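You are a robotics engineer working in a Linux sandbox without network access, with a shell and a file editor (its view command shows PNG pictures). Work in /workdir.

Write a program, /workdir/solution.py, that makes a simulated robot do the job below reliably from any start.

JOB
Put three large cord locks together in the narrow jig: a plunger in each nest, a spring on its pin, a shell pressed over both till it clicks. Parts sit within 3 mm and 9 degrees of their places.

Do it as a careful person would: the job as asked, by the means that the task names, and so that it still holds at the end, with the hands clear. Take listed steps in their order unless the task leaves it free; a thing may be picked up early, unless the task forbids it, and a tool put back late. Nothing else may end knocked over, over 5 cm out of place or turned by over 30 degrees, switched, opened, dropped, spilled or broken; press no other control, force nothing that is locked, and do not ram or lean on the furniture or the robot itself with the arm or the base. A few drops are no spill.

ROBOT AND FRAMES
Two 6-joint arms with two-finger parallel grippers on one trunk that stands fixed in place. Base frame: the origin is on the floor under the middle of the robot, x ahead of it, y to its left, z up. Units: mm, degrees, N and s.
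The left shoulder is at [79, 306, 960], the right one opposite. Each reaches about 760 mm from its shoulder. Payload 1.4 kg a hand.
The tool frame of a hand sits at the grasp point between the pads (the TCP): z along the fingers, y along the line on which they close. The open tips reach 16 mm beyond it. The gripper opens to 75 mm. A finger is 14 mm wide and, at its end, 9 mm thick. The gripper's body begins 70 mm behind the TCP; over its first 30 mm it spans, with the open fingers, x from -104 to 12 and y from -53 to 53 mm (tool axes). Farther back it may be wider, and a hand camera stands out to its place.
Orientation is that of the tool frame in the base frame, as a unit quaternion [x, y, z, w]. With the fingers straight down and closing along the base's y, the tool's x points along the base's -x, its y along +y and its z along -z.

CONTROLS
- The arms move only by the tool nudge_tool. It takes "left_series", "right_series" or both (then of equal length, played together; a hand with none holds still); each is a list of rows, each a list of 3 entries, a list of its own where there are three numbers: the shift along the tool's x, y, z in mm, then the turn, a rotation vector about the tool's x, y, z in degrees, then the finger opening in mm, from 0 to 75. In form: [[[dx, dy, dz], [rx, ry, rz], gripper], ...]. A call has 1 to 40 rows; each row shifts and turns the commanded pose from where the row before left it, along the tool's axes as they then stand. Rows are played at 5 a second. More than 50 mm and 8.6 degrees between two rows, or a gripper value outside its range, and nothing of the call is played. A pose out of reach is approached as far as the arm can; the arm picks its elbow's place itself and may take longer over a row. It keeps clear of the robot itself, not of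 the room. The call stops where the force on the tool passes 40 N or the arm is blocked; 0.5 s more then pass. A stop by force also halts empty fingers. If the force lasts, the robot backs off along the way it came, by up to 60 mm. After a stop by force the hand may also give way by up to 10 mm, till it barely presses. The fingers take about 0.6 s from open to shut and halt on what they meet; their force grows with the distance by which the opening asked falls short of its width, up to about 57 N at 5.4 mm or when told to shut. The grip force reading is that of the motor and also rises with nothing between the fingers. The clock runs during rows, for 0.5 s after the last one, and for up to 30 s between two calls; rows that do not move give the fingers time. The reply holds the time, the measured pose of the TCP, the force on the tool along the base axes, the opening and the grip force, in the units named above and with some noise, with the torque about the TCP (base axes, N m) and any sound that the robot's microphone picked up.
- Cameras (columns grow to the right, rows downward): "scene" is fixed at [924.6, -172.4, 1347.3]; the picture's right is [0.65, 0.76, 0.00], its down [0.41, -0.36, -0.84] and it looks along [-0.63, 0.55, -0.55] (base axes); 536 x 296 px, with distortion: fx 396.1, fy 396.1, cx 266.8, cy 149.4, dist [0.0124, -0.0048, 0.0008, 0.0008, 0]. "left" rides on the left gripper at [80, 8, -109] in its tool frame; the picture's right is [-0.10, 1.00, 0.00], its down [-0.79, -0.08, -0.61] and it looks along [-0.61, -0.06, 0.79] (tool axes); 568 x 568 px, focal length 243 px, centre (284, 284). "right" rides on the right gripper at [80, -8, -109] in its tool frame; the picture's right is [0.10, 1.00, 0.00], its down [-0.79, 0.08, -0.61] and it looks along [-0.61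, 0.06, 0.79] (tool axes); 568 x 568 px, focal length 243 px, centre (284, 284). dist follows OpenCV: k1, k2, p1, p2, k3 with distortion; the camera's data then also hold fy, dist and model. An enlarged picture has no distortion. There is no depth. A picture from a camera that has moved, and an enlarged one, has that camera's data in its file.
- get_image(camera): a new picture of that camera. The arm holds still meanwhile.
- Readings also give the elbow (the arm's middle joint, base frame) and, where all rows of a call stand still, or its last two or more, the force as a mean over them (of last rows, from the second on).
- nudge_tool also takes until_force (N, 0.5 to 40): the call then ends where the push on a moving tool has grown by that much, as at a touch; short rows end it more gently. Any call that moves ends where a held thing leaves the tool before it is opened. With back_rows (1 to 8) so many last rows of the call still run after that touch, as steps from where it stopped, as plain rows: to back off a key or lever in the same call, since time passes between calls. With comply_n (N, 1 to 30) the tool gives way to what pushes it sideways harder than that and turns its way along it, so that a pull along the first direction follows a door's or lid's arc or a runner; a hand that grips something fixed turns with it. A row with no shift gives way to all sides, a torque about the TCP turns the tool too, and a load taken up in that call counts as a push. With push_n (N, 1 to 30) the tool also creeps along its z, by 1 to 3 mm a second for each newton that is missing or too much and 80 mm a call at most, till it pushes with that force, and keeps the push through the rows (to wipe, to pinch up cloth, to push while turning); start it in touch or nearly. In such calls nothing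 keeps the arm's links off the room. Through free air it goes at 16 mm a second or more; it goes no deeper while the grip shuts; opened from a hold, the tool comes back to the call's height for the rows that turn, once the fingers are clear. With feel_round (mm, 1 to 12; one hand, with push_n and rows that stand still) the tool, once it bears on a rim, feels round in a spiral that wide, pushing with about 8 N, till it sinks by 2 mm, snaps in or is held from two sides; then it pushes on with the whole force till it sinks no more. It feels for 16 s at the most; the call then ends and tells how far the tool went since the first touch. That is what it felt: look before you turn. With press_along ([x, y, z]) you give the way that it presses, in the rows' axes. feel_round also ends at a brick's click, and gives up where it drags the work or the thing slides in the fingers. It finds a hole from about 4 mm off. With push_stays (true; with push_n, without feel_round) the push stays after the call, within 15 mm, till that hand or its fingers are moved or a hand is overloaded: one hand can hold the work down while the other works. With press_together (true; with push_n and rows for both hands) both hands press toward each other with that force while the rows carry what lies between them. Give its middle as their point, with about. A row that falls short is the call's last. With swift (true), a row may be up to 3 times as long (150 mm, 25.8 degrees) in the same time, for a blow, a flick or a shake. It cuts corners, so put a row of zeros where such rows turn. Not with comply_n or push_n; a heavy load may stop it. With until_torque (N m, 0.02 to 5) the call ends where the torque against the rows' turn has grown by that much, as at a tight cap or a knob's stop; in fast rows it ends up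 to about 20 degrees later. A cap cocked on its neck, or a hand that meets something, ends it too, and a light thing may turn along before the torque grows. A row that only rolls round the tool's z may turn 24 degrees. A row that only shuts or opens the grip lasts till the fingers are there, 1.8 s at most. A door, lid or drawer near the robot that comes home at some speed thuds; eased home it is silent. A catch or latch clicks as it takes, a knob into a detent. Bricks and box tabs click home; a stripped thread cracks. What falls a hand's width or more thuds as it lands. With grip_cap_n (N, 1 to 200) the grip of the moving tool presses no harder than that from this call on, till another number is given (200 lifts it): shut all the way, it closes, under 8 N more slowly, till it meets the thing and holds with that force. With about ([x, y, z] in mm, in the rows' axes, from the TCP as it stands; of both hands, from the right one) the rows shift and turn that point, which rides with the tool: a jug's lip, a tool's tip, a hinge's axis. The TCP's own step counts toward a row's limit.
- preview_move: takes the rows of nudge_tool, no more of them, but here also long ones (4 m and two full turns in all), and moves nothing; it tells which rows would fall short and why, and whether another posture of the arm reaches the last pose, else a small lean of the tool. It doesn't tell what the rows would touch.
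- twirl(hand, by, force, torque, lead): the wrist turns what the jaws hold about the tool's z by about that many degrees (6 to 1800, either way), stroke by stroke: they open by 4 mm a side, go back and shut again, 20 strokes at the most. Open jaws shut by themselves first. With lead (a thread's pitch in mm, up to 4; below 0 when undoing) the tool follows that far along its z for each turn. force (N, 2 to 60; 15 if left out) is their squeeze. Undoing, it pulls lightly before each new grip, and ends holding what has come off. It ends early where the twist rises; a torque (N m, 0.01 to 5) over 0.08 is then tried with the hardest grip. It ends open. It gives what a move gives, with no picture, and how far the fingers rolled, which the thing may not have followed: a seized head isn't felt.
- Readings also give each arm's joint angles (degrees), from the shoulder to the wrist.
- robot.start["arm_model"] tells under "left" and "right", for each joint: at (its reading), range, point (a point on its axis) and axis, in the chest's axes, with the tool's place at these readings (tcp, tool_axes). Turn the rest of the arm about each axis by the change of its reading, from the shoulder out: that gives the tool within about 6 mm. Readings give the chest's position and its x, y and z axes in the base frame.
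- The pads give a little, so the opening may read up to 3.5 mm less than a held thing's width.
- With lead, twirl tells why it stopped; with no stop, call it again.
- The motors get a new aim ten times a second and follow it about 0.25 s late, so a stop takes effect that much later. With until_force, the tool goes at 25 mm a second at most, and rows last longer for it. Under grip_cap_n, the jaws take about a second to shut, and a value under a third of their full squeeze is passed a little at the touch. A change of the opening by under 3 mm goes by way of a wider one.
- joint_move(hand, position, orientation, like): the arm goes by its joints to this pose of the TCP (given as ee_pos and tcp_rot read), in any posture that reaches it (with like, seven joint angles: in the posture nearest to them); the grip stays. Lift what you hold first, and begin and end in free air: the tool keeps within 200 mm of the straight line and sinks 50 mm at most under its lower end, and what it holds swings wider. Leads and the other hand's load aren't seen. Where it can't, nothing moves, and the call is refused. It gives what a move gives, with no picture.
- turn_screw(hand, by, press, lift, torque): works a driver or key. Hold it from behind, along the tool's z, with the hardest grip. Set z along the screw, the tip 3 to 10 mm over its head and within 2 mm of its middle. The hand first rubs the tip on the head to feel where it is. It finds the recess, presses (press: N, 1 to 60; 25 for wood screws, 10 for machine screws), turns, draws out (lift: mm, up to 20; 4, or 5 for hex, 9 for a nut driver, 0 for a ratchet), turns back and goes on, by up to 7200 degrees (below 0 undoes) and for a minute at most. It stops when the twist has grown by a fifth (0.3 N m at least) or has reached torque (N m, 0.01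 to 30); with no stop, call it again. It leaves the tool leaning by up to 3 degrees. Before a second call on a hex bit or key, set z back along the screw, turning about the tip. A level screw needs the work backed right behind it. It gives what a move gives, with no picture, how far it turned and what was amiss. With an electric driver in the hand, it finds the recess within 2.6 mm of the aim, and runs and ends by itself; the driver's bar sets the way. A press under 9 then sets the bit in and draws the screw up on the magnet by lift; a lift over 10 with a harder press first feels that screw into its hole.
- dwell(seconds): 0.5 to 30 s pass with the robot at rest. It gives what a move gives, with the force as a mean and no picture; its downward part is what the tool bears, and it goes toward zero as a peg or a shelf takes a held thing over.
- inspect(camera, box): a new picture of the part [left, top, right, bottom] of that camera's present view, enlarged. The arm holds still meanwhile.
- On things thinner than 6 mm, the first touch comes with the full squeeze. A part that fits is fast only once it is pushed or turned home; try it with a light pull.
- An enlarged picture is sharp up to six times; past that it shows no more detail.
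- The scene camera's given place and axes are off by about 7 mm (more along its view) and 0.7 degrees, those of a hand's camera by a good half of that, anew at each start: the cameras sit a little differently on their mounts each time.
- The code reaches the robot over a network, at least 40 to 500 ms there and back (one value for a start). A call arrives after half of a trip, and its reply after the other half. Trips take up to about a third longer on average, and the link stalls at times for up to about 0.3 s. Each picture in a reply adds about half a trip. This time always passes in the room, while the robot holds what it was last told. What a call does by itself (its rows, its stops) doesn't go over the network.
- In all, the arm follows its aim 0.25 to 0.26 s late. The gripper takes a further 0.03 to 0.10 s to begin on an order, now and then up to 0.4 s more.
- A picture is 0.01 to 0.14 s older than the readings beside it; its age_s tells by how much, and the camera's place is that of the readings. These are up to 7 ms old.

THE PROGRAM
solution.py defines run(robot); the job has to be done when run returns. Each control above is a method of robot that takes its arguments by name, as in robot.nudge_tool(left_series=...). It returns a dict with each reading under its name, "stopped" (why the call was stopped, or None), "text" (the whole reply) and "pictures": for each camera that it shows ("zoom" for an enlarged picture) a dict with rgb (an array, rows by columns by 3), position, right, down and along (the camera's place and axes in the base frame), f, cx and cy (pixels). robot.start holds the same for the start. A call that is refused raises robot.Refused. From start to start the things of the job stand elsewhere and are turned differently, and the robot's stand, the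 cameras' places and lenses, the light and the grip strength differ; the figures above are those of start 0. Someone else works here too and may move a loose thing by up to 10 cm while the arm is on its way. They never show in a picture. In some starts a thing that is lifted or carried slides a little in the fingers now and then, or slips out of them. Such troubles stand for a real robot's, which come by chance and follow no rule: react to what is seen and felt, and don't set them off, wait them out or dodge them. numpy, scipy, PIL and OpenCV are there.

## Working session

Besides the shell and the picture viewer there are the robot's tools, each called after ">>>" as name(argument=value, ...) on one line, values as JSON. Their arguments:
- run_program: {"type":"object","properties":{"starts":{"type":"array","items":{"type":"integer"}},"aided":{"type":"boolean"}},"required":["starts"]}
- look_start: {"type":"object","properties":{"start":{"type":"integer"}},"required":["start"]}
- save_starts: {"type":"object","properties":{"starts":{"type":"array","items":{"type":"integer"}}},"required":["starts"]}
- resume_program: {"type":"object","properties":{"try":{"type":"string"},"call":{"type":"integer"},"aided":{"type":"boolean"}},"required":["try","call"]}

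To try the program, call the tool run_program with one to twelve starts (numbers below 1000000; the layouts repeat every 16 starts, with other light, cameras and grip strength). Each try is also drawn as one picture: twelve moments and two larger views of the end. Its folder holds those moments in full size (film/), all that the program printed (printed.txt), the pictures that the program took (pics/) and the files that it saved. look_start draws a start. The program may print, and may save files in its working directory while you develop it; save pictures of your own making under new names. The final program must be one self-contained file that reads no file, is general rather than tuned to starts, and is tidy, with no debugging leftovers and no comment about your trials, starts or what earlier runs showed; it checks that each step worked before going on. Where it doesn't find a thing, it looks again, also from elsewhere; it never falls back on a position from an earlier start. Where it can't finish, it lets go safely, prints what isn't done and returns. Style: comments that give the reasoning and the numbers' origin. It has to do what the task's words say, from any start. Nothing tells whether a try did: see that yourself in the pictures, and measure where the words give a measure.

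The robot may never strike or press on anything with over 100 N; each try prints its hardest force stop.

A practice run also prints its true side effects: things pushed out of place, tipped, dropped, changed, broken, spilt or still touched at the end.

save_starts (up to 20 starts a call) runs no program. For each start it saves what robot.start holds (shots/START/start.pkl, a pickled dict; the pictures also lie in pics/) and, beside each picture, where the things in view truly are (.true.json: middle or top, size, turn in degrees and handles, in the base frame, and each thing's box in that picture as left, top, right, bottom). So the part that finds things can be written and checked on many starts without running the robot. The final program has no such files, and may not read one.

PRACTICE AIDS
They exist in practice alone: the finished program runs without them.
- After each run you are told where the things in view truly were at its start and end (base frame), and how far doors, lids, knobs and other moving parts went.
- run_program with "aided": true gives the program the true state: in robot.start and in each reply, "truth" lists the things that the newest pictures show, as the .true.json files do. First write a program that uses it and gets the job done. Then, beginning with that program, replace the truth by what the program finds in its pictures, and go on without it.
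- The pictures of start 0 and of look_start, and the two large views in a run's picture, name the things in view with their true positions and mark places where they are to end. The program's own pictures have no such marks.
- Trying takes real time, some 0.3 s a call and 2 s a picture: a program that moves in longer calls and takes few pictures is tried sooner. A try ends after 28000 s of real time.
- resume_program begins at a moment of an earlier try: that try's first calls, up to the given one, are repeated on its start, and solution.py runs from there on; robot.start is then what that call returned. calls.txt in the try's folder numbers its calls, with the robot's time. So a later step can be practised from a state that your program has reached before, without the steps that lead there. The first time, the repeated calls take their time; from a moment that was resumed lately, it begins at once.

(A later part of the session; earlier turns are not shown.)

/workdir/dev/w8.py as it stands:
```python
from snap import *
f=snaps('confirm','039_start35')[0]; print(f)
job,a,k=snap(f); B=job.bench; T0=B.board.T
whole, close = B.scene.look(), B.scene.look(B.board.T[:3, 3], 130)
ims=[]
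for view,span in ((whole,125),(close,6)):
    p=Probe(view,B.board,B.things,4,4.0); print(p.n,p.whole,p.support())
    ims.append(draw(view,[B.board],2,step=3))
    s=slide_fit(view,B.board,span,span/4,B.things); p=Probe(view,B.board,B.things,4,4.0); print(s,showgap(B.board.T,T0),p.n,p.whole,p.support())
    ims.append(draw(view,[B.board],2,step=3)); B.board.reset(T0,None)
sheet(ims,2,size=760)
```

View /workdir/pics/m.png

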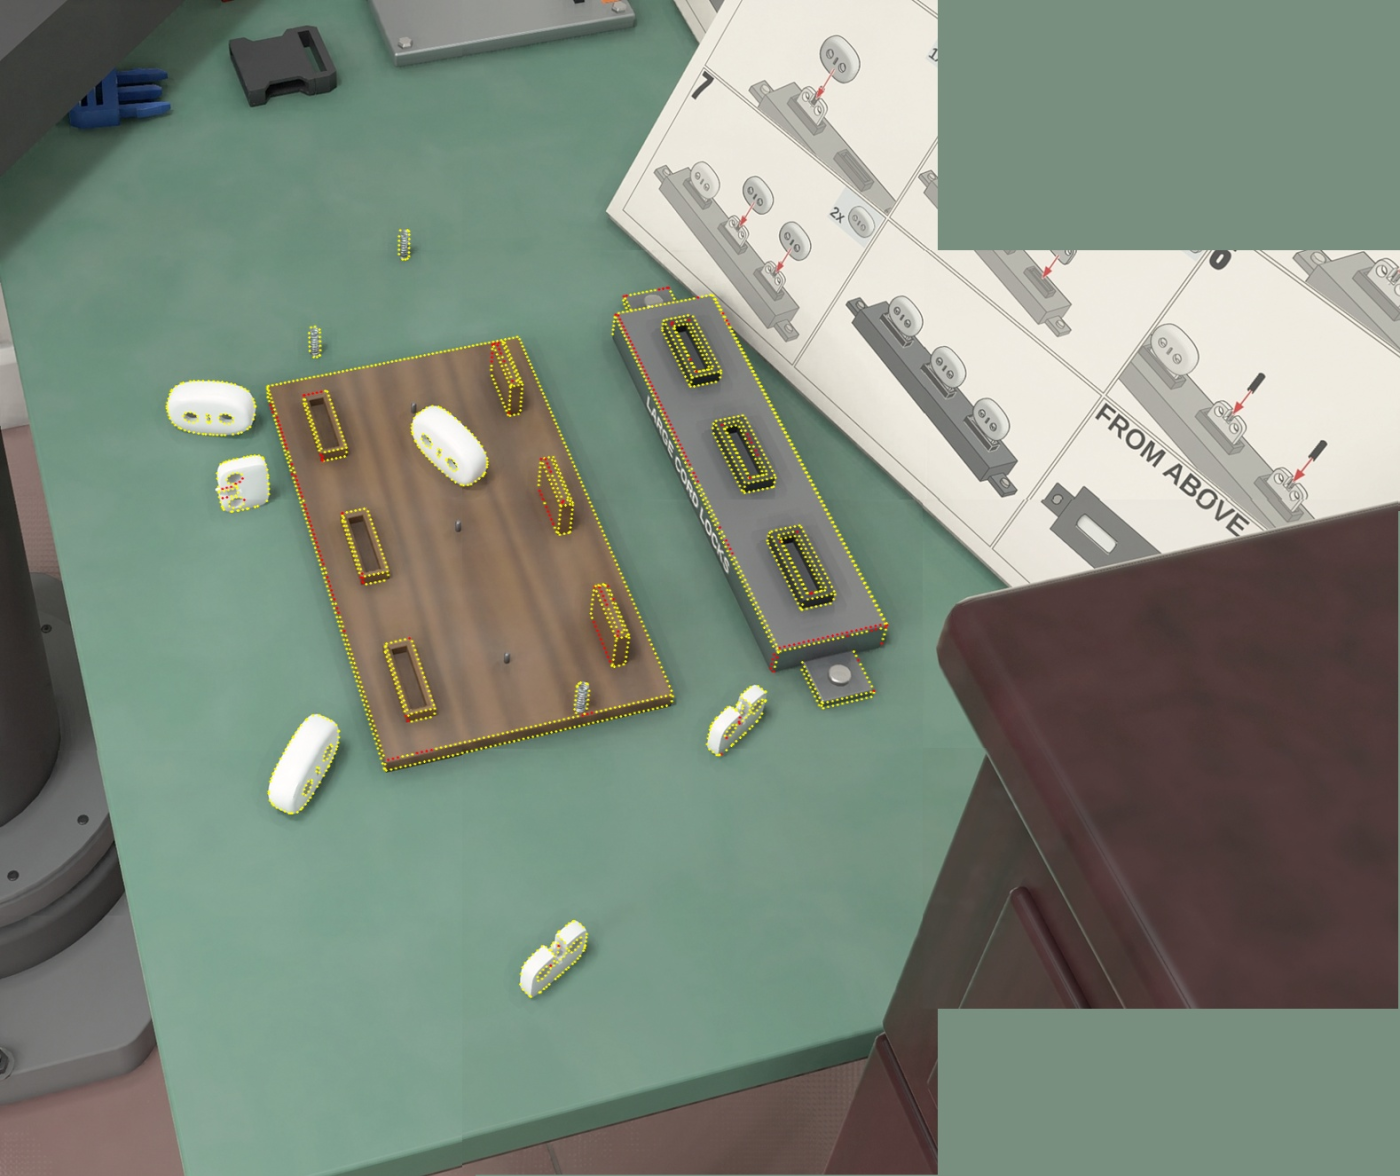

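```bash
cd /workdir/dev; for i in $(seq 40); do ls /workdir/data/039_start35/*confirm.pkl >/dev/null 2>&1 && break; sleep 2; done; sleep 2; OMP_NUM_THREADS=1 python w8.py
```

```text
/workdir/data/039_start35/0030_confirm.pkl
86 190 0.4990179441607352
0.714900592168037 [60.8 60.5 -0. ] [-0.  -0.  -3.9] 73 187 0.714900592168037
243 522 0.41194561812808844
0.4500938341183251 [ 0.5 -2.9  0. ] [-0.   -0.    0.98] 229 524 0.4500938341183251
```

View /workdir/pics/m.png

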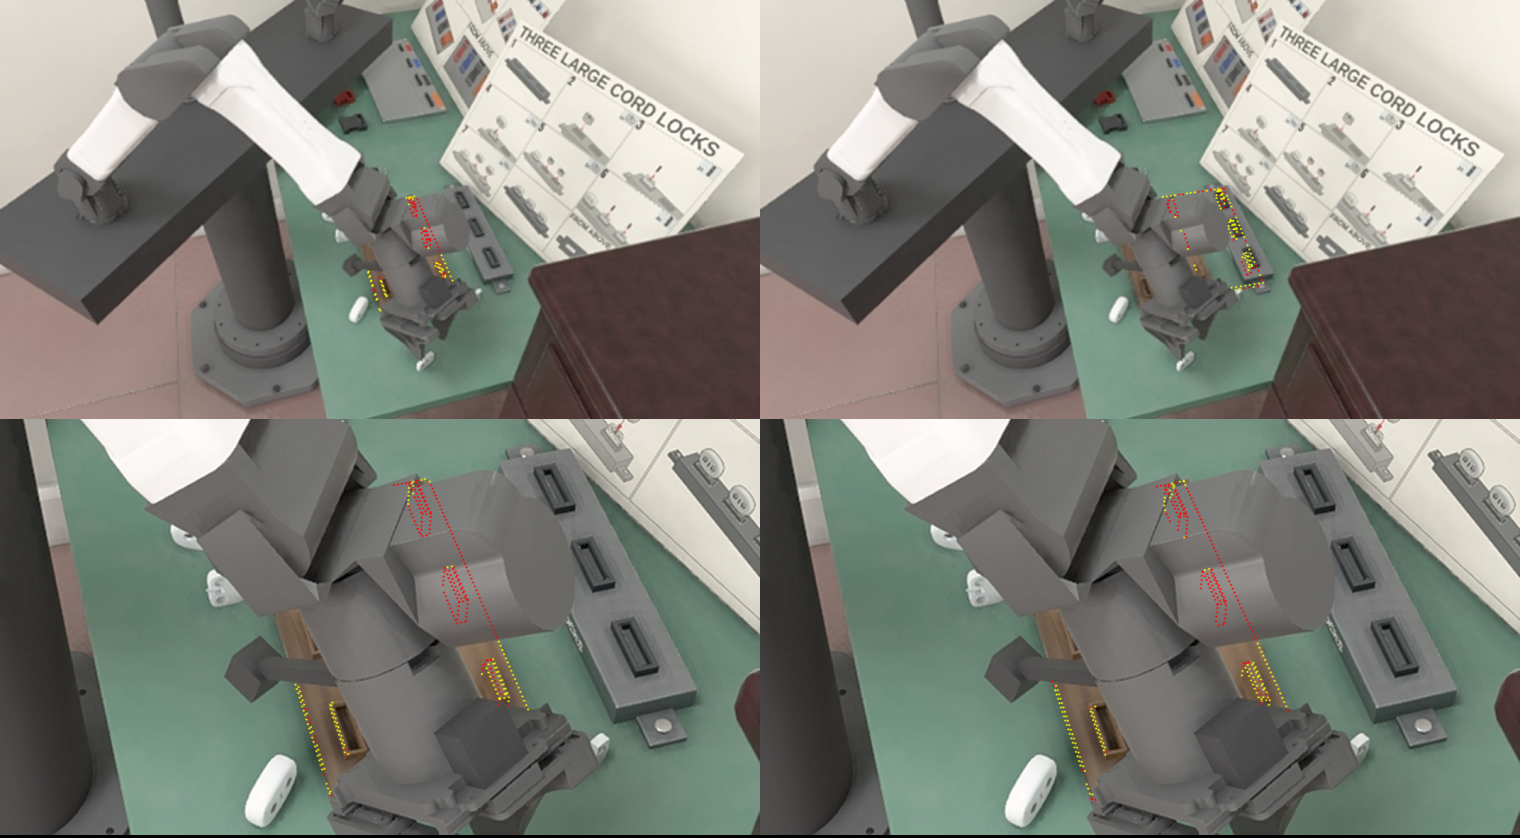

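```bash
cd /workdir/dev; ls; pgrep -af dump.py; ls /workdir/data/039_start35 | head -80; cat p91_bench.py
```

```text
bench.pkl
br.sh
c1.pkl
c2.pkl
c4.pkl
c5.pkl
c7.pkl
cal1.py
cal2.py
cal3.py
cal4.py
cal5.py
cal6.py
cal7.py
dump.py
e1.py
e10.py
e11.py
e12.py
e13.py
e2.py
e20.py
e21.py
e22.py
e23.py
e24.py
e25.py
e3.py
e30.py
e31.py
e32.py
e4.py
e4b.py
e4base.py
e5.py
e6.py
e7.py
e8.py
e9.py
ed.py
env.py
gp_022_start0.pkl
gp_022_start8.pkl
ins.py
jigs.pkl
lg.sh
lib0.py
mk.sh
mont.py
mv_014.pkl
mv_015_start0.pkl
mv_015_start1.pkl
o0.txt
o8.txt
old
old2
old3
old4
old5
p1_geom.py
p2_shape.py
p3_models.py
p4_fit.py
p5_kin.py
p6_arm.py
p7_space.py
p8_find.py
p90_plan.py
p91_bench.py
p92_job.py
prof
rp.py
slack.pkl
slim_022_start0.pkl
slim_022_start8.pkl
snap.py
spr.py
t1.py
t10.py
t11.py
t12.py
t13.py
t14.py
t2.py
t20.py
t21.py
t22.py
t23.py
t24.py
t3.py
t30.py
t31.py
t32.py
t33.py
t34.py
t35.py
t36.py
t37.py
t4.py
t40.py
t41.py
t42.py
t43.py
t44.py
t45.py
t46.py
t47.py
t48.py
t49.py
t5.py
t50.py
t51.py
t6.py
t60.py
t61.py
t62.py
t63.py
t64.py
t65.py
t66.py
t67.py
t68.py
t69.py
t69m.py
t7.py
t70.py
t71.py
t72.py
t73.py
t74.py
t75.py
t76.py
t8.py
t9.py
tools.py
truth.pkl
u1.py
u2.py
u2s.py
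u3.py
u4.py
u5.py
u6.py
u7.py
u8.py
u9.py
v1.py
v10.py
v11.py
v12.py
v13.py
v14.py
v15.py
v2.py
v3.py
v4.py
v5.py
v6.py
v7.py
v8.py
v9.py
vw_014.pkl
vw_015_start0.pkl
vw_015_start1.pkl
w1.py
w2.py
w3.py
w4.py
w5.py
w6.py
w7.py
w8.py
worlds.pkl
ws.py
wz.py
x_bot.py
x_bot_down.py
x_exp.py
x_rec.py
7035 timeout 1500 python dump.py 039_start35 860
0011_review.pkl
0026_note.pkl
0030_confirm.pkl
0034_review.pkl
0050_note.pkl
181390051794.npy
217495731762.npy
23496114945.npy
285286723553.npy
953979242427.npy
log.txt
n0026.jpg
n0050.jpg


# ----------------------------------------------------------------------------
# The robot's picture of its work place. All poses are reckoned from the jig's.
# ----------------------------------------------------------------------------
NESTS = range(3)


def miss(goal, actual, point=(0, 0, 0)):
    """How far a point (mm) and the turn (degrees) are off, in the goal's axes."""
    D = inv(goal) @ actual
    return np.r_[apply(D, point) - point, rotvec(D[:3, :3]) / DEG]


class Bench:
    def __init__(self, robot):
        self.arms = [Arm(robot, hand) for hand in ('left', 'right')]
        self.scene = Camera(robot, 'scene', Node(View(robot.start['pictures']['scene']).read))
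        self.furniture = [Node(np.eye(4), block(*b)) for b in (CROSS_BAR, MAST)]
        self.blockers = self.furniture + [n for arm in self.arms for n in (arm.body, arm.limbs)]
        for camera in (self.scene, *(arm.camera for arm in self.arms)):
            camera.blockers = camera.whole.blockers = self.blockers
        self.jig = self.board = self.leaflet = None
        self.parts = []
        self.ghosts = []                      # parts that a closer look did not bear out
        self.searched = []                    # where the hands have looked for missing parts
        self.unsure = set()                   # nests whose content is in doubt
        self.served = set()                   # the kinds and nests for which a part has been brought
        self.stale = True                     # something loose may lie elsewhere by now

    def survey(self):
        """Set up the cameras and find the jig, the board and the leaflet."""
        for arm in self.arms:
            arm.calibrate()
            self.turn_aside(arm)
        if not any(self.find_jig(view, span) for view, span in self.overviews()):
            raise Mishap('the jig was not found')
        self.anchor()
        # The leaflet stands somewhere behind the jig, facing it.
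        self.leaflet = Node(self.jig.T @ shift(0, 190, 0), LEAFLET)
        found = [Node(self.jig.T, block(*piece)) for piece in SIDEBOARD_PIECES]
        found += [Node(self.jig.T @ NEXT_LEAFLET, LEAFLET), self.leaflet]
        self.furniture += found
        self.blockers += found
        slide_fit(self.scene.look(), self.leaflet, 90, 24, self.things)
        self.leaflet.reset(self.leaflet.T, None)

    @staticmethod
    def turn_aside(arm, share=1.0):
        """Swing the drawn-in arm outward, or a share of that way: this is safe before the room is known."""
        arm.follow(joint_line(arm.chain, arm.q, PARKED[arm.hand] * [share, 1, 1, 1, 1, 1], 35))

    def overviews(self):
        """Wide pictures, one after the other, each with how many mm a place in it may be off."""
        yield self.scene.look(), 30
        for arm in self.arms:
            self.turn_aside(arm, -0.2)
            view = arm.look()
            self.turn_aside(arm)
            yield view, 90

    def find_jig(self, overview, span):
        """The brown board stands out best. The jig is about 138 mm behind it."""
        green, brown, _ = colours(overview.rgb)
        for guess in slab_guesses(overview, brown, green, TABLE + BOARD_TOP, (110, 64), 3):
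            view, found = self.scene.look(guess[:3, 3] + TABLE * Z, 140 + span), []
            for turn in HALF_TURN:
                board = Node(shift(0, 0, TABLE) @ guess @ pose(turn), BOARD)
                support = slide_fit(view, board, span, 8)
                jig = Node(board.T @ shift(0, 138, 0), JIG_PLAIN)
                found.append((support + slide_fit(view, jig, 1.5 * span, 10, [board]), board, jig))
            support, board, jig = max(found, key=lambda f: f[0])
            if support > 1.3:
                self.board, self.jig = board, jig
                return True
        return False

    def anchor(self):
        """Settle the scene camera, the jig and the board together; from then on they are given."""
        cam, jig, board = self.scene.node, self.jig, self.board
        cam.reset(cam.local, spread(8, 0.8))
        jig.shape = JIG
        views = [self.scene.look(T[:3, 3], 70) for T in (jig.T, board.T)]
        pairs = [(v, b) for v in views for b in (board, jig)]
        fit(pairs, blurs=(4, 3, 2, 1))
        jig.reset(jig.local, None)
        fit(pairs, blurs=(2, 1))
        for node in (cam, board):
            node.reset(node.local, None)

    def track(self):
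        """Follow the board and the leaflet: they stand loose, so they may be moved or pushed."""
        whole, close = self.scene.look(), self.scene.look(self.board.T[:3, 3], 130)
        for view, thing, span, usual in ((whole, self.leaflet, 125, 0.55), (whole, self.board, 125, 0.55),
                                         (close, self.board, 6, 1.0)):
            probe, T = Probe(view, thing, self.things, 4, 4.0), thing.T
            if probe.n > 0.3 * probe.whole and probe.support() < usual:
                if slide_fit(view, thing, span, span / 4, self.things) > max(probe.support() + 0.1, 0.7):
                    self.stale |= norm(gap(thing.T, T)[:3]) > 6
                    T = thing.T
                thing.reset(T, None)

    # --- What is where ------------------------------------------------------
    @property
    def things(self):
        return [self.jig, self.board, *self.parts]

    def besides(self, *parts):
        return [t for t in self.things if t not in parts]

    def loose(self, kind):
        return [p for p in self.parts if p.kind is kind and p.nest is None]

    def seated(self, kind, nest):
        return next((p for p in self.parts if p.kind is kind and p.nest == nest), None)

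    def seat(self, kind, nest):
        """Where a part belongs: the spring and the shell go by the plunger, which has a little play."""
        plunger = None if kind is PLUNGER else self.seated(PLUNGER, nest)
        if plunger:
            return plunger.T @ shift(0, 0, kind.seat - PLUNGER.seat)
        return self.jig.T @ shift((nest - 1) * NEST_PITCH, 0, kind.seat)

    def nests_near(self, point, margin):
        x, y, _ = apply(inv(self.jig.T), point)
        return {n for n in NESTS if max(abs(x - (n - 1) * NEST_PITCH) - MOUTH[0], abs(y) - MOUTH[1]) < margin}

    def levels(self, point, margin, lying=False):
        """The heights of the surfaces that lie within a margin of being under a point."""
        # No part can lie in a holder or a nest, but their narrow walls look like a lying spring.
        if lying and (self.nests_near(point, 4)
                      or any(outside(prism(self.board.T, *h[:2], (0, 99)), point) < 1 for h in BOARD_HOLDERS)):
            return []
        found, covered = [], False
        for thing, half, top in ((self.board, (110, 64), BOARD_TOP), (self.jig, (105, 26), NEST_FLOOR)):
            beyond = (np.abs(apply(inv(thing.T), point)[:2]) - half).max()
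            found += [TABLE + top] * bool(beyond < margin)
            covered |= beyond < -margin
        return found + [TABLE] * (not covered)

    def allowed(self, points):
        """Where on the table a part of this job may lie."""
        return ((outside(prism(self.jig.T, *WORK, (0, 99)), points) < 0)
                & (outside(leaflet_prism(self.leaflet.T, 8), points * [1, 1, 0] + TABLE * Z) > 0))

    def space(self, without=(), nest=None, extra=()):
        """The obstacles. Fingertips may come as close to the parts in `nest` as to the jig."""
        J, B = self.jig.T, self.board.T
        parts = [p for p in self.parts if p not in without and p.parent is None] + list(extra)
        slabs = [prism(B, (-110, 110), (-64, 64), (0, BOARD_TOP)),
                 prism(J, (-105.7, 105.7), (-26.2, 26.2), (0, NEST_FLOOR))]
        floors = [prism(J, *MAT, (0, 0)), *slabs, prism(J, (-128, 128), (-12, 12), (0, 7))]
        floors += [prism(J @ shift((n - 1) * NEST_PITCH, 0, 0), *np.outer(NEST_HALF, (-1, 1)), (0, NEST_RIM))
                   for n in NESTS]
        floors += [prism_round(p) for p in parts if nest is not None and p.nest == nest]
        others = [prism_round(p) for p in parts if nest is None or p.nest != nest]
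        others += [prism(B, *holder) for holder in BOARD_HOLDERS]
        # A fingertip that goes far down beside a slab must keep well off its side, or it lands on its edge.
        others += [planes @ shift(0, 0, 5.5) for planes in slabs]
        # What was not measured closely gets a margin.
        others += [leaflet_prism(self.leaflet.T, 12), leaflet_prism(J @ NEXT_LEAFLET, 12), prism(J, *SIDEBOARD, 15),
                   prism(J, *NEXT_PLACE, 5), prism(np.eye(4), *CROSS_BAR, 10)]
        return Space(floors, others)

    def spots(self, step, inset):
        return apply(self.jig.T, grid(*[np.arange(low + inset, high - inset, step) for low, high in WORK], [1.0]))

    def free_spots(self):
        """A dozen places on the mat, well apart, where a part can be set down in the scene camera's sight."""
        spots = self.spots(15, 50)
        room = self.space().gaps(spots)[:, 1:].min(1)
        seen = self.scene.whole.inside(self.scene.whole.project(spots), 12) & ~hidden(
            spots, self.scene.node.T[:3, 3], [self.jig, self.board, *self.furniture])
        merit = np.minimum(room, 90) - 30 * ~seen - 0.05 * np.linalg.norm(spots - self.jig.T[:3, 3], axis=1)
        spots, merit = spots[room > 33], merit[room > 33]
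        return [spots[k] - Z for k in peaks(spots, merit, 70, 12)]

    # --- Getting about ------------------------------------------------------
    def park(self, but=None):
        for arm in self.arms:
            if arm is not but and np.abs(arm.q - PARKED[arm.hand]).max() > 5 * DEG:
                self.drive(arm, PARKED[arm.hand])

    def travel(self, arm, q):
        """Go to joint readings, with the other arm out of the way."""
        self.park(but=arm)
        self.drive(arm, q)

    def drive(self, arm, q):
        # A part may stand anywhere unseen: on the board it is 37 mm high.
        space = Space([], [*self.space().planes, prism(self.jig.T, *MAT, (0, 33))])
        run_up = RUN_UP * np.sign(q[0] - arm.q[0])
        path = route(arm, q - run_up, space, next((p for p in self.parts if p.parent is arm.tool), None))
        if path is None:
            raise Mishap(f'no clear way was found for the {arm.hand} arm')
        arm.follow([*path, q - run_up, q - run_up / 2, q])
        if norm(gap(arm.chain.forward(q), arm.read)[:3]) > 20:
            raise Mishap(f'the {arm.hand} arm did not get there')

    def vantage(self, target, arms, merit):
        """Bring a hand's camera to where it looks down on a point past its fingers. merit(eye) rates a place."""
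        options, space = [], self.space()
        for arm in arms:
            toward = heading(arm.chain.points[0] - target)
            views = grid([230, 290, 370, 470, 580], [28, 40, 52], [-70, -45, -20, 0, 20, 45, 70])
            tools = []
            for far, slant, side in views:
                R = rot(Z * (toward + side * DEG)) @ rot(Y * slant * DEG)
                tool = R @ rot(X * np.pi) @ rot(Y * 12 * DEG)
                tools.append(pose(tool, target + far * R[:, 2] - tool @ arm.given_mount[:3, 3]))
            q, room = arm.chain.inverse(np.array(tools))
            clear = np.minimum(space.hand(np.array(tools), hand_balls(60), 40).min(0), space.links(arm.chain, q))
            for k in np.nonzero((room > 6 * DEG) & (q[:, 2] > 40 * DEG) & (clear > 35))[0]:
                eye = apply(tools[k], arm.given_mount[:3, 3])
                # A place that this arm has looked from before has less to add.
                used = sum(np.abs(q[k] - before).max() < 8 * DEG for before in arm.lookouts)
                options.append((merit(eye) - views[k] @ [1 / 300, 0, 0] - abs(views[k, 2]) / 400 - 0.3 * used
                                - 0.2 * (not arm.error.places), arm, q[k]))
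        if not options:
            raise Mishap('no place was found to look from')
        _, arm, q = max(options, key=lambda o: o[0])
        arm.lookouts.append(q)
        self.travel(arm, q)
        self.fix(arm)
        return arm

    def fix(self, arm):
        """Find the hand's true pose from a whole picture of the jig and the board."""
        # Before the first fix the readings may be 6 degrees off, later under 2.
        wide_deg, tries = (2, 1) if arm.error.places else (7, 3)
        support = register(arm.look(), arm.tool, [self.jig, self.board], wide_deg, self.parts, tries)
        arm.sync()
        return support

    def locate(self, arm, views, seek, bodies=(), others=None):
        """Fit a hand by the jig and the board in its own view and by its fingers in the scene camera's.

        Then fit the bodies in both. Returns the support for each view and body.
        """
        own, scene = views
        sights = [(own, self.jig, seek), (own, self.board, seek), (scene, arm.body, 1.5 * seek)]
        sights += [(view, body, seek) for body in bodies for view in (scene, own)]
        seen = dict(zip((s[:2] for s in sights), observe(sights, others or self.things)))
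        arm.cross_checked = seen[scene, arm.body] and (seen[own, self.jig] or seen[own, self.board])
        return seen

    def introduce(self, arm):
        """An arm does no fine work before its readings have been checked against the jig."""
        for x in (0, 80, -80):
            if not arm.error.places:
                self.vantage(apply(self.jig.T, [x, -70, 0]), [arm], lambda eye: 0.0)
        if not arm.error.places:
            raise Mishap(f'the {arm.hand} hand did not find the jig')

    # --- Taking stock -------------------------------------------------------
    def complete(self):
        return all(sum(p.kind is kind and p.doubt < 5 for p in self.parts) >= len(NESTS) for kind in KINDS)

    def note(self, view, sure):
        """Forget the loose parts that a view shows to be gone, and add those that are new in it.

        The list `sure` gathers the parts that need no second check.
        """
        for part in [p for p in self.parts if p not in sure and (p.nest is None or p.kind is not SPRING)]:
            trial, near = Part(part.kind, part.T, spread(1, 2)), view.frozen().crop(part.T[:3, 3], 30)
            others = self.besides(part)
            fit([(near, trial)], others, (3, 2, 1), 3.0)
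            share = judge(near, trial, others)[0]
            if share is not None and share > 0.8:
                sure.append(part)
            elif share is not None and share < 0.55:
                if part.nest is None:
                    self.parts.remove(part)
                elif not self.seated(SHELL, part.nest) or part.kind is SHELL:
                    self.unsure.add(part.nest)
        for part in find_parts(view, self.allowed, self.levels, self.parts, [self.jig, self.board]):
            part.doubt += 3 * sum(g.kind is part.kind and norm(g.T[:3, 3] - part.T[:3, 3]) < 6 for g in self.ghosts)
            nests = self.nests_near(part.T[:3, 3], 2)
            self.unsure |= nests
            self.parts += [] if nests else [part]
            sure += [part] if part.doubt < 1.2 else []
        for kind in KINDS:
            ranked = sorted((p for p in self.parts if p.kind is kind), key=lambda p: p.doubt)
            self.parts = [p for p in self.parts if p not in ranked[len(NESTS):] or p.doubt < 1.5]

    def review(self, looks):
        """Find the loose parts with the scene camera and then, while some are missing, with the hands."""
        self.park()
        self.track()
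        spots = self.spots(10, 0)
        spots = spots[self.allowed(spots)]
        spots[:, 2] = [self.levels(s, 0)[0] + 4 for s in spots]

        def shown(view):
            return view.inside(view.project(spots)) & ~view.blocked(spots, self.things)

        seen, sure = shown(self.scene.whole), [p for p in self.parts if p.parent is not None]
        self.note(self.scene.scan(np.r_[spots[seen], spots[seen] + 30 * Z], 3.0), sure)
        self.stale = False
        # A spring is easily missed against the jig and the board, and most parts lie near them.
        nearness = np.exp(-(np.linalg.norm(spots - apply(self.jig.T, [0, -60, 0]), axis=1) / 220) ** 2)
        chance = nearness * np.where(seen, 0.04 + 0.2 * (self.space().gaps(spots)[:, 1:3].min(1) < 20), 1)
        close = np.linalg.norm(spots[:, None] - spots[None, ::3], axis=2) < 100
        for target in self.searched:
            chance[np.linalg.norm(spots - target, axis=1) < 100] *= 0.6
        for _ in range(looks):
            if self.complete() or self.unsure:
                return
            k = (chance @ close).argmax()
            near = close[:, k]
            self.searched.append(spots[::3][k])
            arm = self.vantage(spots[::3][k], self.arms, lambda eye: 3 * np.average(
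                ~hidden(spots[near], eye, [*self.things, self.leaflet]), weights=chance[near]))
            if arm.error.places:
                whole = arm.camera.whole
                view = arm.camera.scan(spots[near & whole.inside(whole.project(spots))], 3.2)
                self.note(view, sure)
                chance[near] *= np.where(shown(view)[near], 0.06, 0.4)
            self.introduce(arm)

    def examine(self, nest, arm=None):
        """See what a nest holds, and whether that sits right: from where an arm is, or from a good place."""
        middle = self.jig.T @ [(nest - 1) * NEST_PITCH, 0, SPRING.seat, 1]
        middle, before = middle[:3], {kind: self.seated(kind, nest) for kind in KINDS}
        others = self.besides(*before.values())
        placed = arm is None
        if placed:
            # Heights show best from low down and across the jig.
            arm = self.vantage(middle, self.arms, lambda eye: abs(unit(eye - middle) @ self.jig.T[:3, 1])
                               - 3 * hidden(middle[None], eye, [*others, self.leaflet])[0])
        own, _ = views = arm.look(middle, 45), self.scene.look(middle, 40)
        if not self.locate(arm, views, 2)[own, self.jig]:
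            raise Mishap(f'nest {nest + 1} was not seen clearly')
        found = []
        for kind in (SHELL, PLUNGER):
            seat = self.jig.T @ shift((nest - 1) * NEST_PITCH, 0, kind.seat)
            share, T = seek_in_plane(views, kind, shift(0, 0, 4) @ seat, seat, 8, 24, others)
            if share > 0.66:
                found.append(Part(kind, T, spread(1, 2)))
                self.locate(arm, views, 0, found, others)
                off = miss(seat, found[0].T)
                found[0].clicked = bool(before[kind] and before[kind].clicked)
                # Till it has clicked, the spring holds the shell 1.5 mm higher.
                found[0].home = off[2] < (0.75 if kind is SHELL and not found[0].clicked else 1.4) and norm(off[3:]) < 6
                break
        if found and found[0].kind is SHELL:
            # It hides the other two, which were checked as it came down.
            found += [before[k] for k in (PLUNGER, SPRING) if before[k]]
        elif found and found[0].home and (SPRING, nest) in self.served:
            shows = spring_shows(own, found[0], others)
            if shows is None and not placed:
                return self.examine(nest)
            if shows or shows is None and before[SPRING]:
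                found.append(Part(SPRING, found[0].T @ shift(0, 0, SPRING.seat - PLUNGER.seat), None))
                found[1].home = True
        for part in found:
            part.nest = nest
        self.parts = others[2:] + found
        self.unsure.discard(nest)
        self.stale |= any(part and not self.seated(kind, nest) for kind, part in before.items())
```

```bash
cd /workdir/dev; cat p92_job.py
```

```text
# ----------------------------------------------------------------------------
# Taking and placing.
# ----------------------------------------------------------------------------
# Where a part pauses on its way down: mm over its place, and how far its lower end may be off there
# (x, y, z in mm, then degrees). Just before it enters, the limits are about half of what the chamfers
# take up. Once it is in, only its height counts. No step is long enough to press hard if it is blocked.
ANY = np.inf
STAGES = {
    PLUNGER: [(10.0, (1.5, 1.2, 1.5, 2.0, 2.5, 2.0)), (1.0, (3.0, 3.0, 3.2, 8, 8, 8))],
    SPRING: [(12.3, (1.2, 1.2, 1.5, 3.0, 3.0, ANY)), (SPRING.drop, (2.5, 2.5, 1.5, 12, 12, ANY))],
    SHELL: [(27.4, (1.5, 1.2, 1.5, 2.0, 2.5, 1.5)), (19.0, (2.5, 2.0, 2.5, 4, 4, 3)),
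            (11.5, (ANY, ANY, 2.0, ANY, ANY, ANY)), (4.0, (ANY, ANY, 3.0, ANY, ANY, ANY))],
}
# Where to try, in mm along the way that matters most and across it. A shell finds its plunger from
# 0.9 mm across the jig and 2.5 mm along it. A spring finds its pin from 1.3 mm off, and its place
# is least sure along the hand camera's view.
SEARCH = (0, 0), (-1, 0), (1, 0), (0, 0), (-2, 0), (2, 0), (0, -1.2), (0, 1.2)
# A shell clicks at 4 to 8 N.
PUSHES = 10, 16, 22


def lowest(T, shape):
    return apply(T, shape.corners)[:, 2].min()


def highest(T, shape):
    return apply(T, shape.corners)[:, 2].max()


class Job:
    def __init__(self, robot):
        self.bench = Bench(robot)
        self.order = [(kind, nest) for nest in NESTS for kind in KINDS]
        self.setbacks = collections.Counter()    # by nest
        self.nest = self.planner = None       # of the present step
        self.arm = self.held = None           # the arm at work, and the part in its hand
        self.hold = None                      # where a standing spring was when the fingers shut on it
        self.offers = 0                       # how often that part has been brought to its nest
        self.failed = []                      # grasps that came to nothing: the arm and the tool's pose

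    # --- Guiding the hand by eye --------------------------------------------
    def expect(self, body, shaken):
        """Allow for how a body may have moved since the last look."""
        if body is self.held and self.hold is not None:
            # Between the fingers too little of it shows to tell its tilt. It only slides along itself.
            cov = spread([0.4, 0.05, 0.4], 0.1)
            cov[:3, :3] += np.outer(self.hold[:3, 2], self.hold[:3, 2]) * 2 ** 2
            body.reset(self.hold @ shift(0, 0, miss(self.hold, body.local)[2]), cov)
        elif body is self.held:
            # It may slide and turn between the pads. Held by its round ends, it may also roll between them.
            cov, thin = spread([0.4, 0.03, 0.4], [0.1, 1.5, 0.1]), body.local[:3, 1]
            cov[3:, 3:] += np.outer(thin, thin) * (0.5 * DEG * (body.kind is not SPRING)) ** 2
            body.reset(body.local, body.cov + cov * (1 + shaken) ** 2)
        else:
            body.loosen([0.15, 0.15, 0.03], [0.3, 0.3, 0.01 if body.kind is SPRING else 0.5])

    def watch(self, bodies, shaken=False):
        """Look with the hand's camera and the scene camera, and fit the hand and these bodies anew.

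        Returns the hand's view. `shaken` allows for a carry since the last look.
        """
        bench, arm, held = self.bench, self.arm, self.held
        if held and arm.empty:
            raise Mishap(f'the {held.kind.name} is no longer in the hand')
        middle = np.mean([apply(arm.tool.T, FINGER_TIP * Z)] + [b.T[:3, 3] for b in bodies], 0)
        own, scene = views = arm.look(middle, 45), bench.scene.look(middle, 40)
        for body in bodies:
            self.expect(body, shaken)
        seen = bench.locate(arm, views, 2 + 2 * shaken, bodies)
        if held in bodies and self.hold is not None and (seen[own, held] or 0) < 0.97:
            if (slide := least_slide(own, arm.tool.T @ held.prior)) is not None:
                held.local = held.prior @ shift(*miss(held.prior, held.local)[:2], slide)
                seen[own, held] = 1.0
        if held in bodies and (support := seen[own, held] or 0) < 0.7:
            frames = [arm.tool.T] + [held.T] * int(held.kind is not SPRING and abs(held.local[1, 1]) < 0.5)
            share, T = max((seek_in_plane(views, held.kind, held.T, frame, 10, 48, bench.besides(held))
                            for frame in frames), key=lambda found: found[0])
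            # Against the white leaflet a spring shows poorly wherever it is thought to be.
            if share > max(support + 0.2 * (held.kind is SPRING), 0.6):
                held.reset(inv(arm.tool.T) @ T, spread([1, 0.3, 1], [1, 3, 1]))
                if self.hold is not None and (np.abs(miss(self.hold, held.local)) > (3, 3, 9, 15, 15, ANY)).any():
                    self.hold = None
                self.expect(held, False)
                seen = bench.locate(arm, views, 0, bodies)
        for body in bodies:
            results = [seen[view, body] for view in views]
            if not any(results) and (body is held or results != [None, None]):
                bench.unsure |= {body.nest} - {None}
                raise Mishap(f'the {body.kind.name} is not where it should be')
        return own

    def approach(self, goal, point, axes, stages, leeway, pace, look):
        """Bring a point of the hand down in stages to goal(height), and check it by eye at each.

        At the first stage it tries till it is within a leeway across the arm's plane. If it is out of
        bounds at a later one, it goes back up and returns False.
        """
        arm, key = self.arm, stages[:3][-1][0]

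        def aim(height):
            return arm.raked(goal(key), point, height - key) if height > key else goal(height)

        def within(height, limits):
            frame = pose(axes(), apply(aim(height), point))
            actual = arm.tool.T @ inv(aim(height)) @ frame
            if height < top:
                # What has come down a little too far was at least not blocked.
                actual[2, 3] = max(actual[2, 3], frame[2, 3])
            return np.abs(miss(frame, actual) / limits).max() < 1

        top, limits = stages[0]
        for attempt in range(8):
            arm.land(aim(top), point, leeway + (attempt == 0))
            look(0)
            # The joints' jitter is of the order of the limits, so these widen a little with each try.
            more = 1 + 0.12 * attempt
            if within(top, more * np.array(limits)) and abs(arm.aside(aim(top), point)) < more * leeway:
                break
        else:
            raise Mishap('the hand did not get to its place')
        for stage, (height, limits) in enumerate(stages[1:], 1):
            arm.descend(lambda above: aim(height + above), point, pace)
            look(stage)
            if not within(height, limits):
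                arm.rise(top - height)
                return False
        return True

    def hover(self, tool, least):
        """Travel to at least so high over a pose, and as high as it takes to be 8 mm clear of all."""
        bench, arm = self.bench, self.arm
        tools = np.array([shift(0, 0, least + more) @ tool for more in range(0, 50, 5)])
        clear = bench.space().hand(tools, hand_balls(round(arm.opening))).min(0)
        goal = tools[np.where([arm.solve(T)[1] > 2 * DEG for T in tools], clear, -99).argmax()]
        way = gap(goal, arm.tool.T)
        if norm(way[:2]) > 10 or not -10 < way[2] < 15 or norm(way[3:]) > 10 * DEG:
            bench.travel(arm, arm.joints(goal))
            bench.fix(arm)

    # --- Taking ---------------------------------------------------------------
    def grudge(self, arm, part, tools):
        """Further costs for grasps: where one has failed, other parts and other grasps go first."""
        costs = np.zeros(len(tools))
        for other, T in self.failed:
            if norm(apply(T, FINGER_TIP * Z) - part.T[:3, 3]) < 25:
                costs += 1 + 5 * (other is arm) * ((tools[:, :3, :3] * T[:3, :3]).sum((1, 2)) > 1 + 2 * np.cos(20 * DEG))
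        return costs

    def confirm(self, part):
        """Identify a loose part anew, from close by and from two sides."""
        bench, arm = self.bench, self.arm
        bench.track()
        views = arm.look(part.T[:3, 3], 55), bench.scene.look(part.T[:3, 3], 40)
        bench.locate(arm, views, 4)
        arm.sync()
        shown = [p.n / max(p.whole, 1) for p in (Probe(view, part, bench.things, 2, 3.0) for view in views)]
        if max(shown) < 0.4:
            # So little of it can only tell whether it is still as it was.
            part.reset(part.T, lying_spread(part.kind, part.T[:3, :3], 1.5, 4))
            if max(support or 0 for support in observe([(view, part, 2) for view in views], bench.things)) < 0.7:
                raise Mishap(f'the {part.kind.name} is hidden from both cameras')
            return part
        bench.parts.remove(part)
        found = identify(views[::1 if shown[0] > 0.7 * shown[1] else -1], part.T[:3, 3],
                         [SPRING] if part.kind is SPRING else [PLUNGER, SHELL], bench.levels, bench.things, part)
        if found is None:
            bench.ghosts.append(part)
            bench.stale = True
            raise Mishap(f'the {part.kind.name} does not lie where it was seen')
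        bench.parts.append(found)
        observe([(view, found, 0) for view in views], bench.things)
        return found

    def reach_for(self, grasp):
        """Bring the open hand over a part. Returns how far the fingertips are to go below its top."""
        part, self.arm = grasp.part, grasp.arm
        self.bench.introduce(self.arm)
        tool = part.T @ grasp.grip
        space = self.bench.space(without=[part], nest=part.nest)
        for play in (6.0, 4.5, grasp.play) if grasp.stroke is None else [grasp.play]:
            self.arm.opening = min(grasp.span + 2 * play, 75)
            if (space.hand(tool[None], hand_balls(grasp.span, play))[:, 0]
                    >= np.minimum(space.hand(tool[None], hand_balls(grasp.span, grasp.play))[:, 0], 4) - 0.01).all():
                break
        depth = highest(part.T, part.shape) - lowest(tool, finger_shape(self.arm.opening)) + 1.5
        self.hover(tool, depth + 20)
        return depth

    def fetch(self, kind, nest):
        """Take up a part for this step: a loose one, or the one that does not sit right in the nest."""
        bench, part = self.bench, self.bench.seated(kind, nest)
        if not part and not any(p.doubt < 5 for p in bench.loose(kind)):
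            bench.review(8)
            if bench.unsure:
                return
        parts = [part] if part else bench.loose(kind)
        if not parts:
            raise Mishap(f'no {kind.name} was found')
        self.planner = Planner(bench, kind, nest)
        if not part and self.planner.last.min() > 3 * REGRASP and (blocker := self.planner.blocker()):
            # This one is taken first, if only to be set down elsewhere.
            parts, kind = [blocker], blocker.kind
            self.planner = Planner(bench, kind, nest, parts)
        grasp = self.planner.grasp(parts, self.grudge)
        if grasp is None:
            bench.stale = True
            raise Mishap(f'no way was found to take a {kind.name}')
        attempt = grasp.arm, grasp.part.T @ grasp.grip
        try:
            self.reach_for(grasp)
            if not part:
                part = self.confirm(grasp.part)
                plan = self.planner.grasp([part], self.grudge) if part.kind is kind and not bench.stale else None
                if plan is None or plan.cost > grasp.cost + 2 + 8 * (len(parts) == 1):
                    return
                grasp = plan
            self.take(grasp)
        except Mishap:
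            self.failed.append(attempt)
            bench.unsure |= {grasp.part.nest} - {None}
            raise

    def take(self, grasp):
        arm, part, kind = grasp.arm, grasp.part, grasp.part.kind
        depth = self.reach_for(grasp)

        def goal(height):
            return shift(0, 0, height) @ part.T @ grasp.grip

        # The pads have 10 mm to catch the part with; a spring is only 5 wide.
        slack, play = 1.8 if kind is SPRING else 2.2, (arm.opening - grasp.span) / 2
        stages = [(depth + 2, (2.5, max(play - 2, 1), 2.5, 4, 5, 4)), (0, (slack, 1.8, 2.0, 3, 4, 3))]
        if not any(self.approach(goal, 12 * Z, lambda: goal(0)[:3, :3], stages, min(0.3 * play, 1.0), 1.5,
                                 lambda stage: self.watch([part])) for _ in range(3)):
            raise Mishap(f'the fingers did not get round the {kind.name}')
        if grasp.stroke is not None:
            self.bench.stale = True
            # A millimetre too deep makes 3 to 4 N.
            arm.slide(Z * (goal(0)[2, 3] - arm.tool.T[2, 3] - 1))
            arm.slide(grasp.stroke)
            arm.rise(20)
            return
        before = inv(arm.tool.T) @ part.T
        arm.grip(0)
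        if arm.empty or arm.width > (grasp.span if grasp.rough else grasp.width) + 1.5:
            raise Mishap(f'the grip is not as wide as the {kind.name}')
        # The pads centre the part and square it up.
        if arm.width < grasp.width + 1.5:
            across = before[:3, :3] @ grasp.axis
            before = pose(swing(across, Y * np.sign(across[1])) @ before[:3, :3], before[:3, 3])
        before[1, 3] = 0
        self.hold = before if kind is SPRING and abs(part.T[2, 2]) > 0.5 and not grasp.rough else None
        part.parent, self.held, self.offers = arm.tool, part, 0
        part.reset(before, spread([1.0, 0.2, 1.0], [1.0, 3.0, 1.0]) * (9 if grasp.rough else 1))
        if kind is SHELL and part.nest is not None and (
                part.clicked or miss(self.bench.seat(kind, part.nest), part.T)[2] < 4):
            self.press()
        else:
            part.nest, part.home = None, False
            arm.rise(depth + 12)
            self.watch([part], True)

    # --- Placing --------------------------------------------------------------
    def deliver(self):
        """Put the held part in its nest. If that cannot be done with this hold, set it down for another."""
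        wanted = (self.held.kind, self.nest) in self.next_steps() and self.nest not in self.bench.unsure
        self.offers += 1
        if self.offers > 6:
            self.put_away()
            return
        target, final = self.planner.target(self.arm, self.held, 0 if wanted and self.offers <= 3 else np.inf)
        if final:
            self.insert(target)
        else:
            self.set_down(target)

    def lower(self, place, stages, leeway, below=()):
        """Carry the held part to place() and bring it down there in stages.

        If it comes to rest on the way, the eyes may be a little off: the next tries are round about.
        """
        bench, arm, part, first = self.bench, self.arm, self.held, self.held.local

        def goal(height):
            return shift(offset + height * Z) @ place() @ inv(part.local)

        def look(stage):
            # In the plunger's notch a spring is too well hidden to be fitted.
            view = self.watch([part] * (part.kind is not SPRING) if stage else [*below, part], stage is None)
            if norm(miss(first, part.local)[3:]) > 9:
                raise Mishap(f'the {part.kind.name} has turned in the fingers')
            if part.kind is SHELL and below and not stage:
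                if spring_shows(view, below[0], bench.besides(below[0])) is False:
                    bench.unsure.add(self.nest)
                    raise Mishap('the spring is not on its pin')

        offset = np.zeros(3)
        self.hover(goal(0), stages[0][0] + 14)
        look(None)
        out = unit((place()[:3, 3] - arm.chain.points[0]) * [1, 1, 0])
        way = unit(np.cross(goal(0)[:3, 1], Z)) if part.kind is SPRING else bench.jig.T[:3, 1]
        way = way * np.copysign(1, way @ out)
        for along, across in SEARCH:
            # A hand that touches gives way outward by itself, so it is better to err inward.
            offset = along * way + across * np.cross(Z, way) - 0.5 * out
            foot = apply(inv(goal(0)), place()[:3, 3] + offset - part.kind.height(place()[:3, :3]) * Z)
            if self.approach(goal, foot, lambda: bench.jig.T[:3, :3], stages, leeway, 0.6, look):
                return
        raise Mishap(f'the {part.kind.name} did not go in')

    def insert(self, target):
        bench, part, kind, nest = self.bench, self.held, self.held.kind, self.nest
        twin = inv(bench.seat(kind, nest)) @ target
        bench.served.add((kind, nest))
        self.lower(lambda: bench.seat(kind, nest) @ twin, STAGES[kind], 0.45,
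                   [] if kind is PLUNGER else [bench.seated(PLUNGER, nest)])
        part.nest = nest
        if kind is SHELL:
            self.press()
        else:
            self.let_go()
            bench.examine(nest, self.arm)

    def press(self):
        """Push the held shell down, harder step by step till it clicks, and let go."""
        arm, shell = self.arm, self.held
        arm.sounds.clear()
        arm.slide(-Z * max(miss(self.bench.seat(SHELL, shell.nest), shell.T)[2] - 1.5, 0))
        push = 0
        for harder in PUSHES:
            if not shell.clicked and arm.load < PUSHES[-1] or not push:
                arm.bear_down(push, harder)
                push = harder
                shell.clicked |= any(word in sound for sound in arm.sounds for word in ('snap', 'click'))
        arm.bear_down(push, 0)
        self.let_go()
        self.bench.examine(shell.nest, arm)

    def set_down(self, target):
        part = self.held
        self.lower(lambda: target, [(5.0, (8, 8, 2.0, 3, 3, ANY))], 5.0)
        self.arm.slide(-Z * (lowest(part.T, part.shape) - TABLE - 0.3))
        self.let_go()
        self.confirm(part)

    def put_away(self):
        """Set down by touch what the hand holds, as it is, on the nearest free spot."""
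        bench, arm = self.bench, self.arm
        base, tip = arm.chain.points[0], apply(arm.tool.T, FINGER_TIP * Z)
        tools = []
        for spot in bench.free_spots():
            turn = screw(Z, tip, heading(spot - base) - heading(tip - base))
            tools.append(shift(spot + 6 * Z - tip) @ turn @ arm.tool.T)
        tools = np.array(tools)
        costs = tool_costs(arm, tools, round(arm.width + 1), bench.space(), bench.scene.node.T[:3, 3], 1.0)
        self.hover(tools[costs.argmin()], 40)
        while arm.load < TOUCH and lowest(arm.tool.T, finger_shape(arm.width)) > TABLE + 4:
            arm.slide(-2.5 * Z)
        self.let_go()
        bench.stale = True

    def let_go(self):
        arm, part = self.arm, self.held
        T = part.T
        self.bench.unsure |= {part.nest} - {None}
        part.parent = self.held = None
        part.reset(T, spread(1, 3))
        arm.grip(arm.width + 9)
        arm.rise(highest(T, part.shape) - lowest(arm.tool.T, finger_shape(arm.width)) + 14)

    # --- The whole job --------------------------------------------------------
    def recover(self):
        """Get the hand into free air after a mishap, and find out whether it still holds its part."""
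        bench, arm, part = self.bench, self.arm, self.held
        if arm is None:
            return
        if part and part.nest is not None:
            self.let_go()
        elif not part and not arm.empty:
            arm.grip(arm.width + 6)
        arm.rise(max(TABLE + 60 - lowest(arm.tool.T, finger_shape(arm.width)), 0) + 15 * (part is not None))
        if self.held and arm.empty:
            bench.parts.remove(part)
            bench.unsure |= bench.nests_near(part.T[:3, 3], 30)
            bench.stale, self.held = True, None
        elif self.held:
            self.offers += 1
            if self.offers <= 6:
                bench.fix(arm)
                self.watch([part], True)

    def undone(self):
        return [step for step in self.order if not (self.bench.seated(*step) and self.bench.seated(*step).home)]

    def next_steps(self):
        """The first open step of each nest, in order. A nest that keeps giving trouble waits, then is given up."""
        firsts = {}
        for kind, nest in self.undone():
            firsts.setdefault(nest, (kind, nest))
        return sorted((step for step in firsts.values() if self.setbacks[step[1]] < 20),
                      key=lambda step: self.setbacks[step[1]] // 5)

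    def advance(self):
        """Do the next thing that is due. Returns False if there is none."""
        bench = self.bench
        if bench.leaflet is None:
            if self.setbacks[None] >= 3:
                return False
            bench.survey()
            self.order = best_order(bench)
        elif self.held:
            self.deliver()
        elif bench.unsure:
            bench.examine(min(bench.unsure))
        elif bench.stale:
            bench.review(4)
        elif self.next_steps():
            kind, self.nest = self.next_steps()[0]
            self.fetch(kind, self.nest)
        else:
            return False
        return True

    def work(self):
        troubled = checked = False
        for _ in range(200):
            try:
                if troubled:
                    self.recover()
                troubled = False
                if not self.advance():
                    if checked:
                        return
                    self.bench.stale = checked = True
            except Exception as trouble:
                print('Setback:', trouble)
                troubled = True
                self.setbacks[self.nest] += 1
                if sum(self.setbacks.values()) > 60:
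                    return

    def finish(self):
        """Leave both hands empty and out of the way, and tell what is not done."""
        for step in (self.recover, lambda: self.held and self.put_away(), self.bench.park):
            try:
                step()
            except Exception as trouble:
                print('While clearing away:', trouble)
        for kind, nest in self.undone():
            print(f'Not done: the {kind.name} of nest {nest + 1}.')
        if not self.undone():
            print('All three cord locks are put together.')


def run(robot):
    job = Job(robot)
    job.work()
    job.finish()
```

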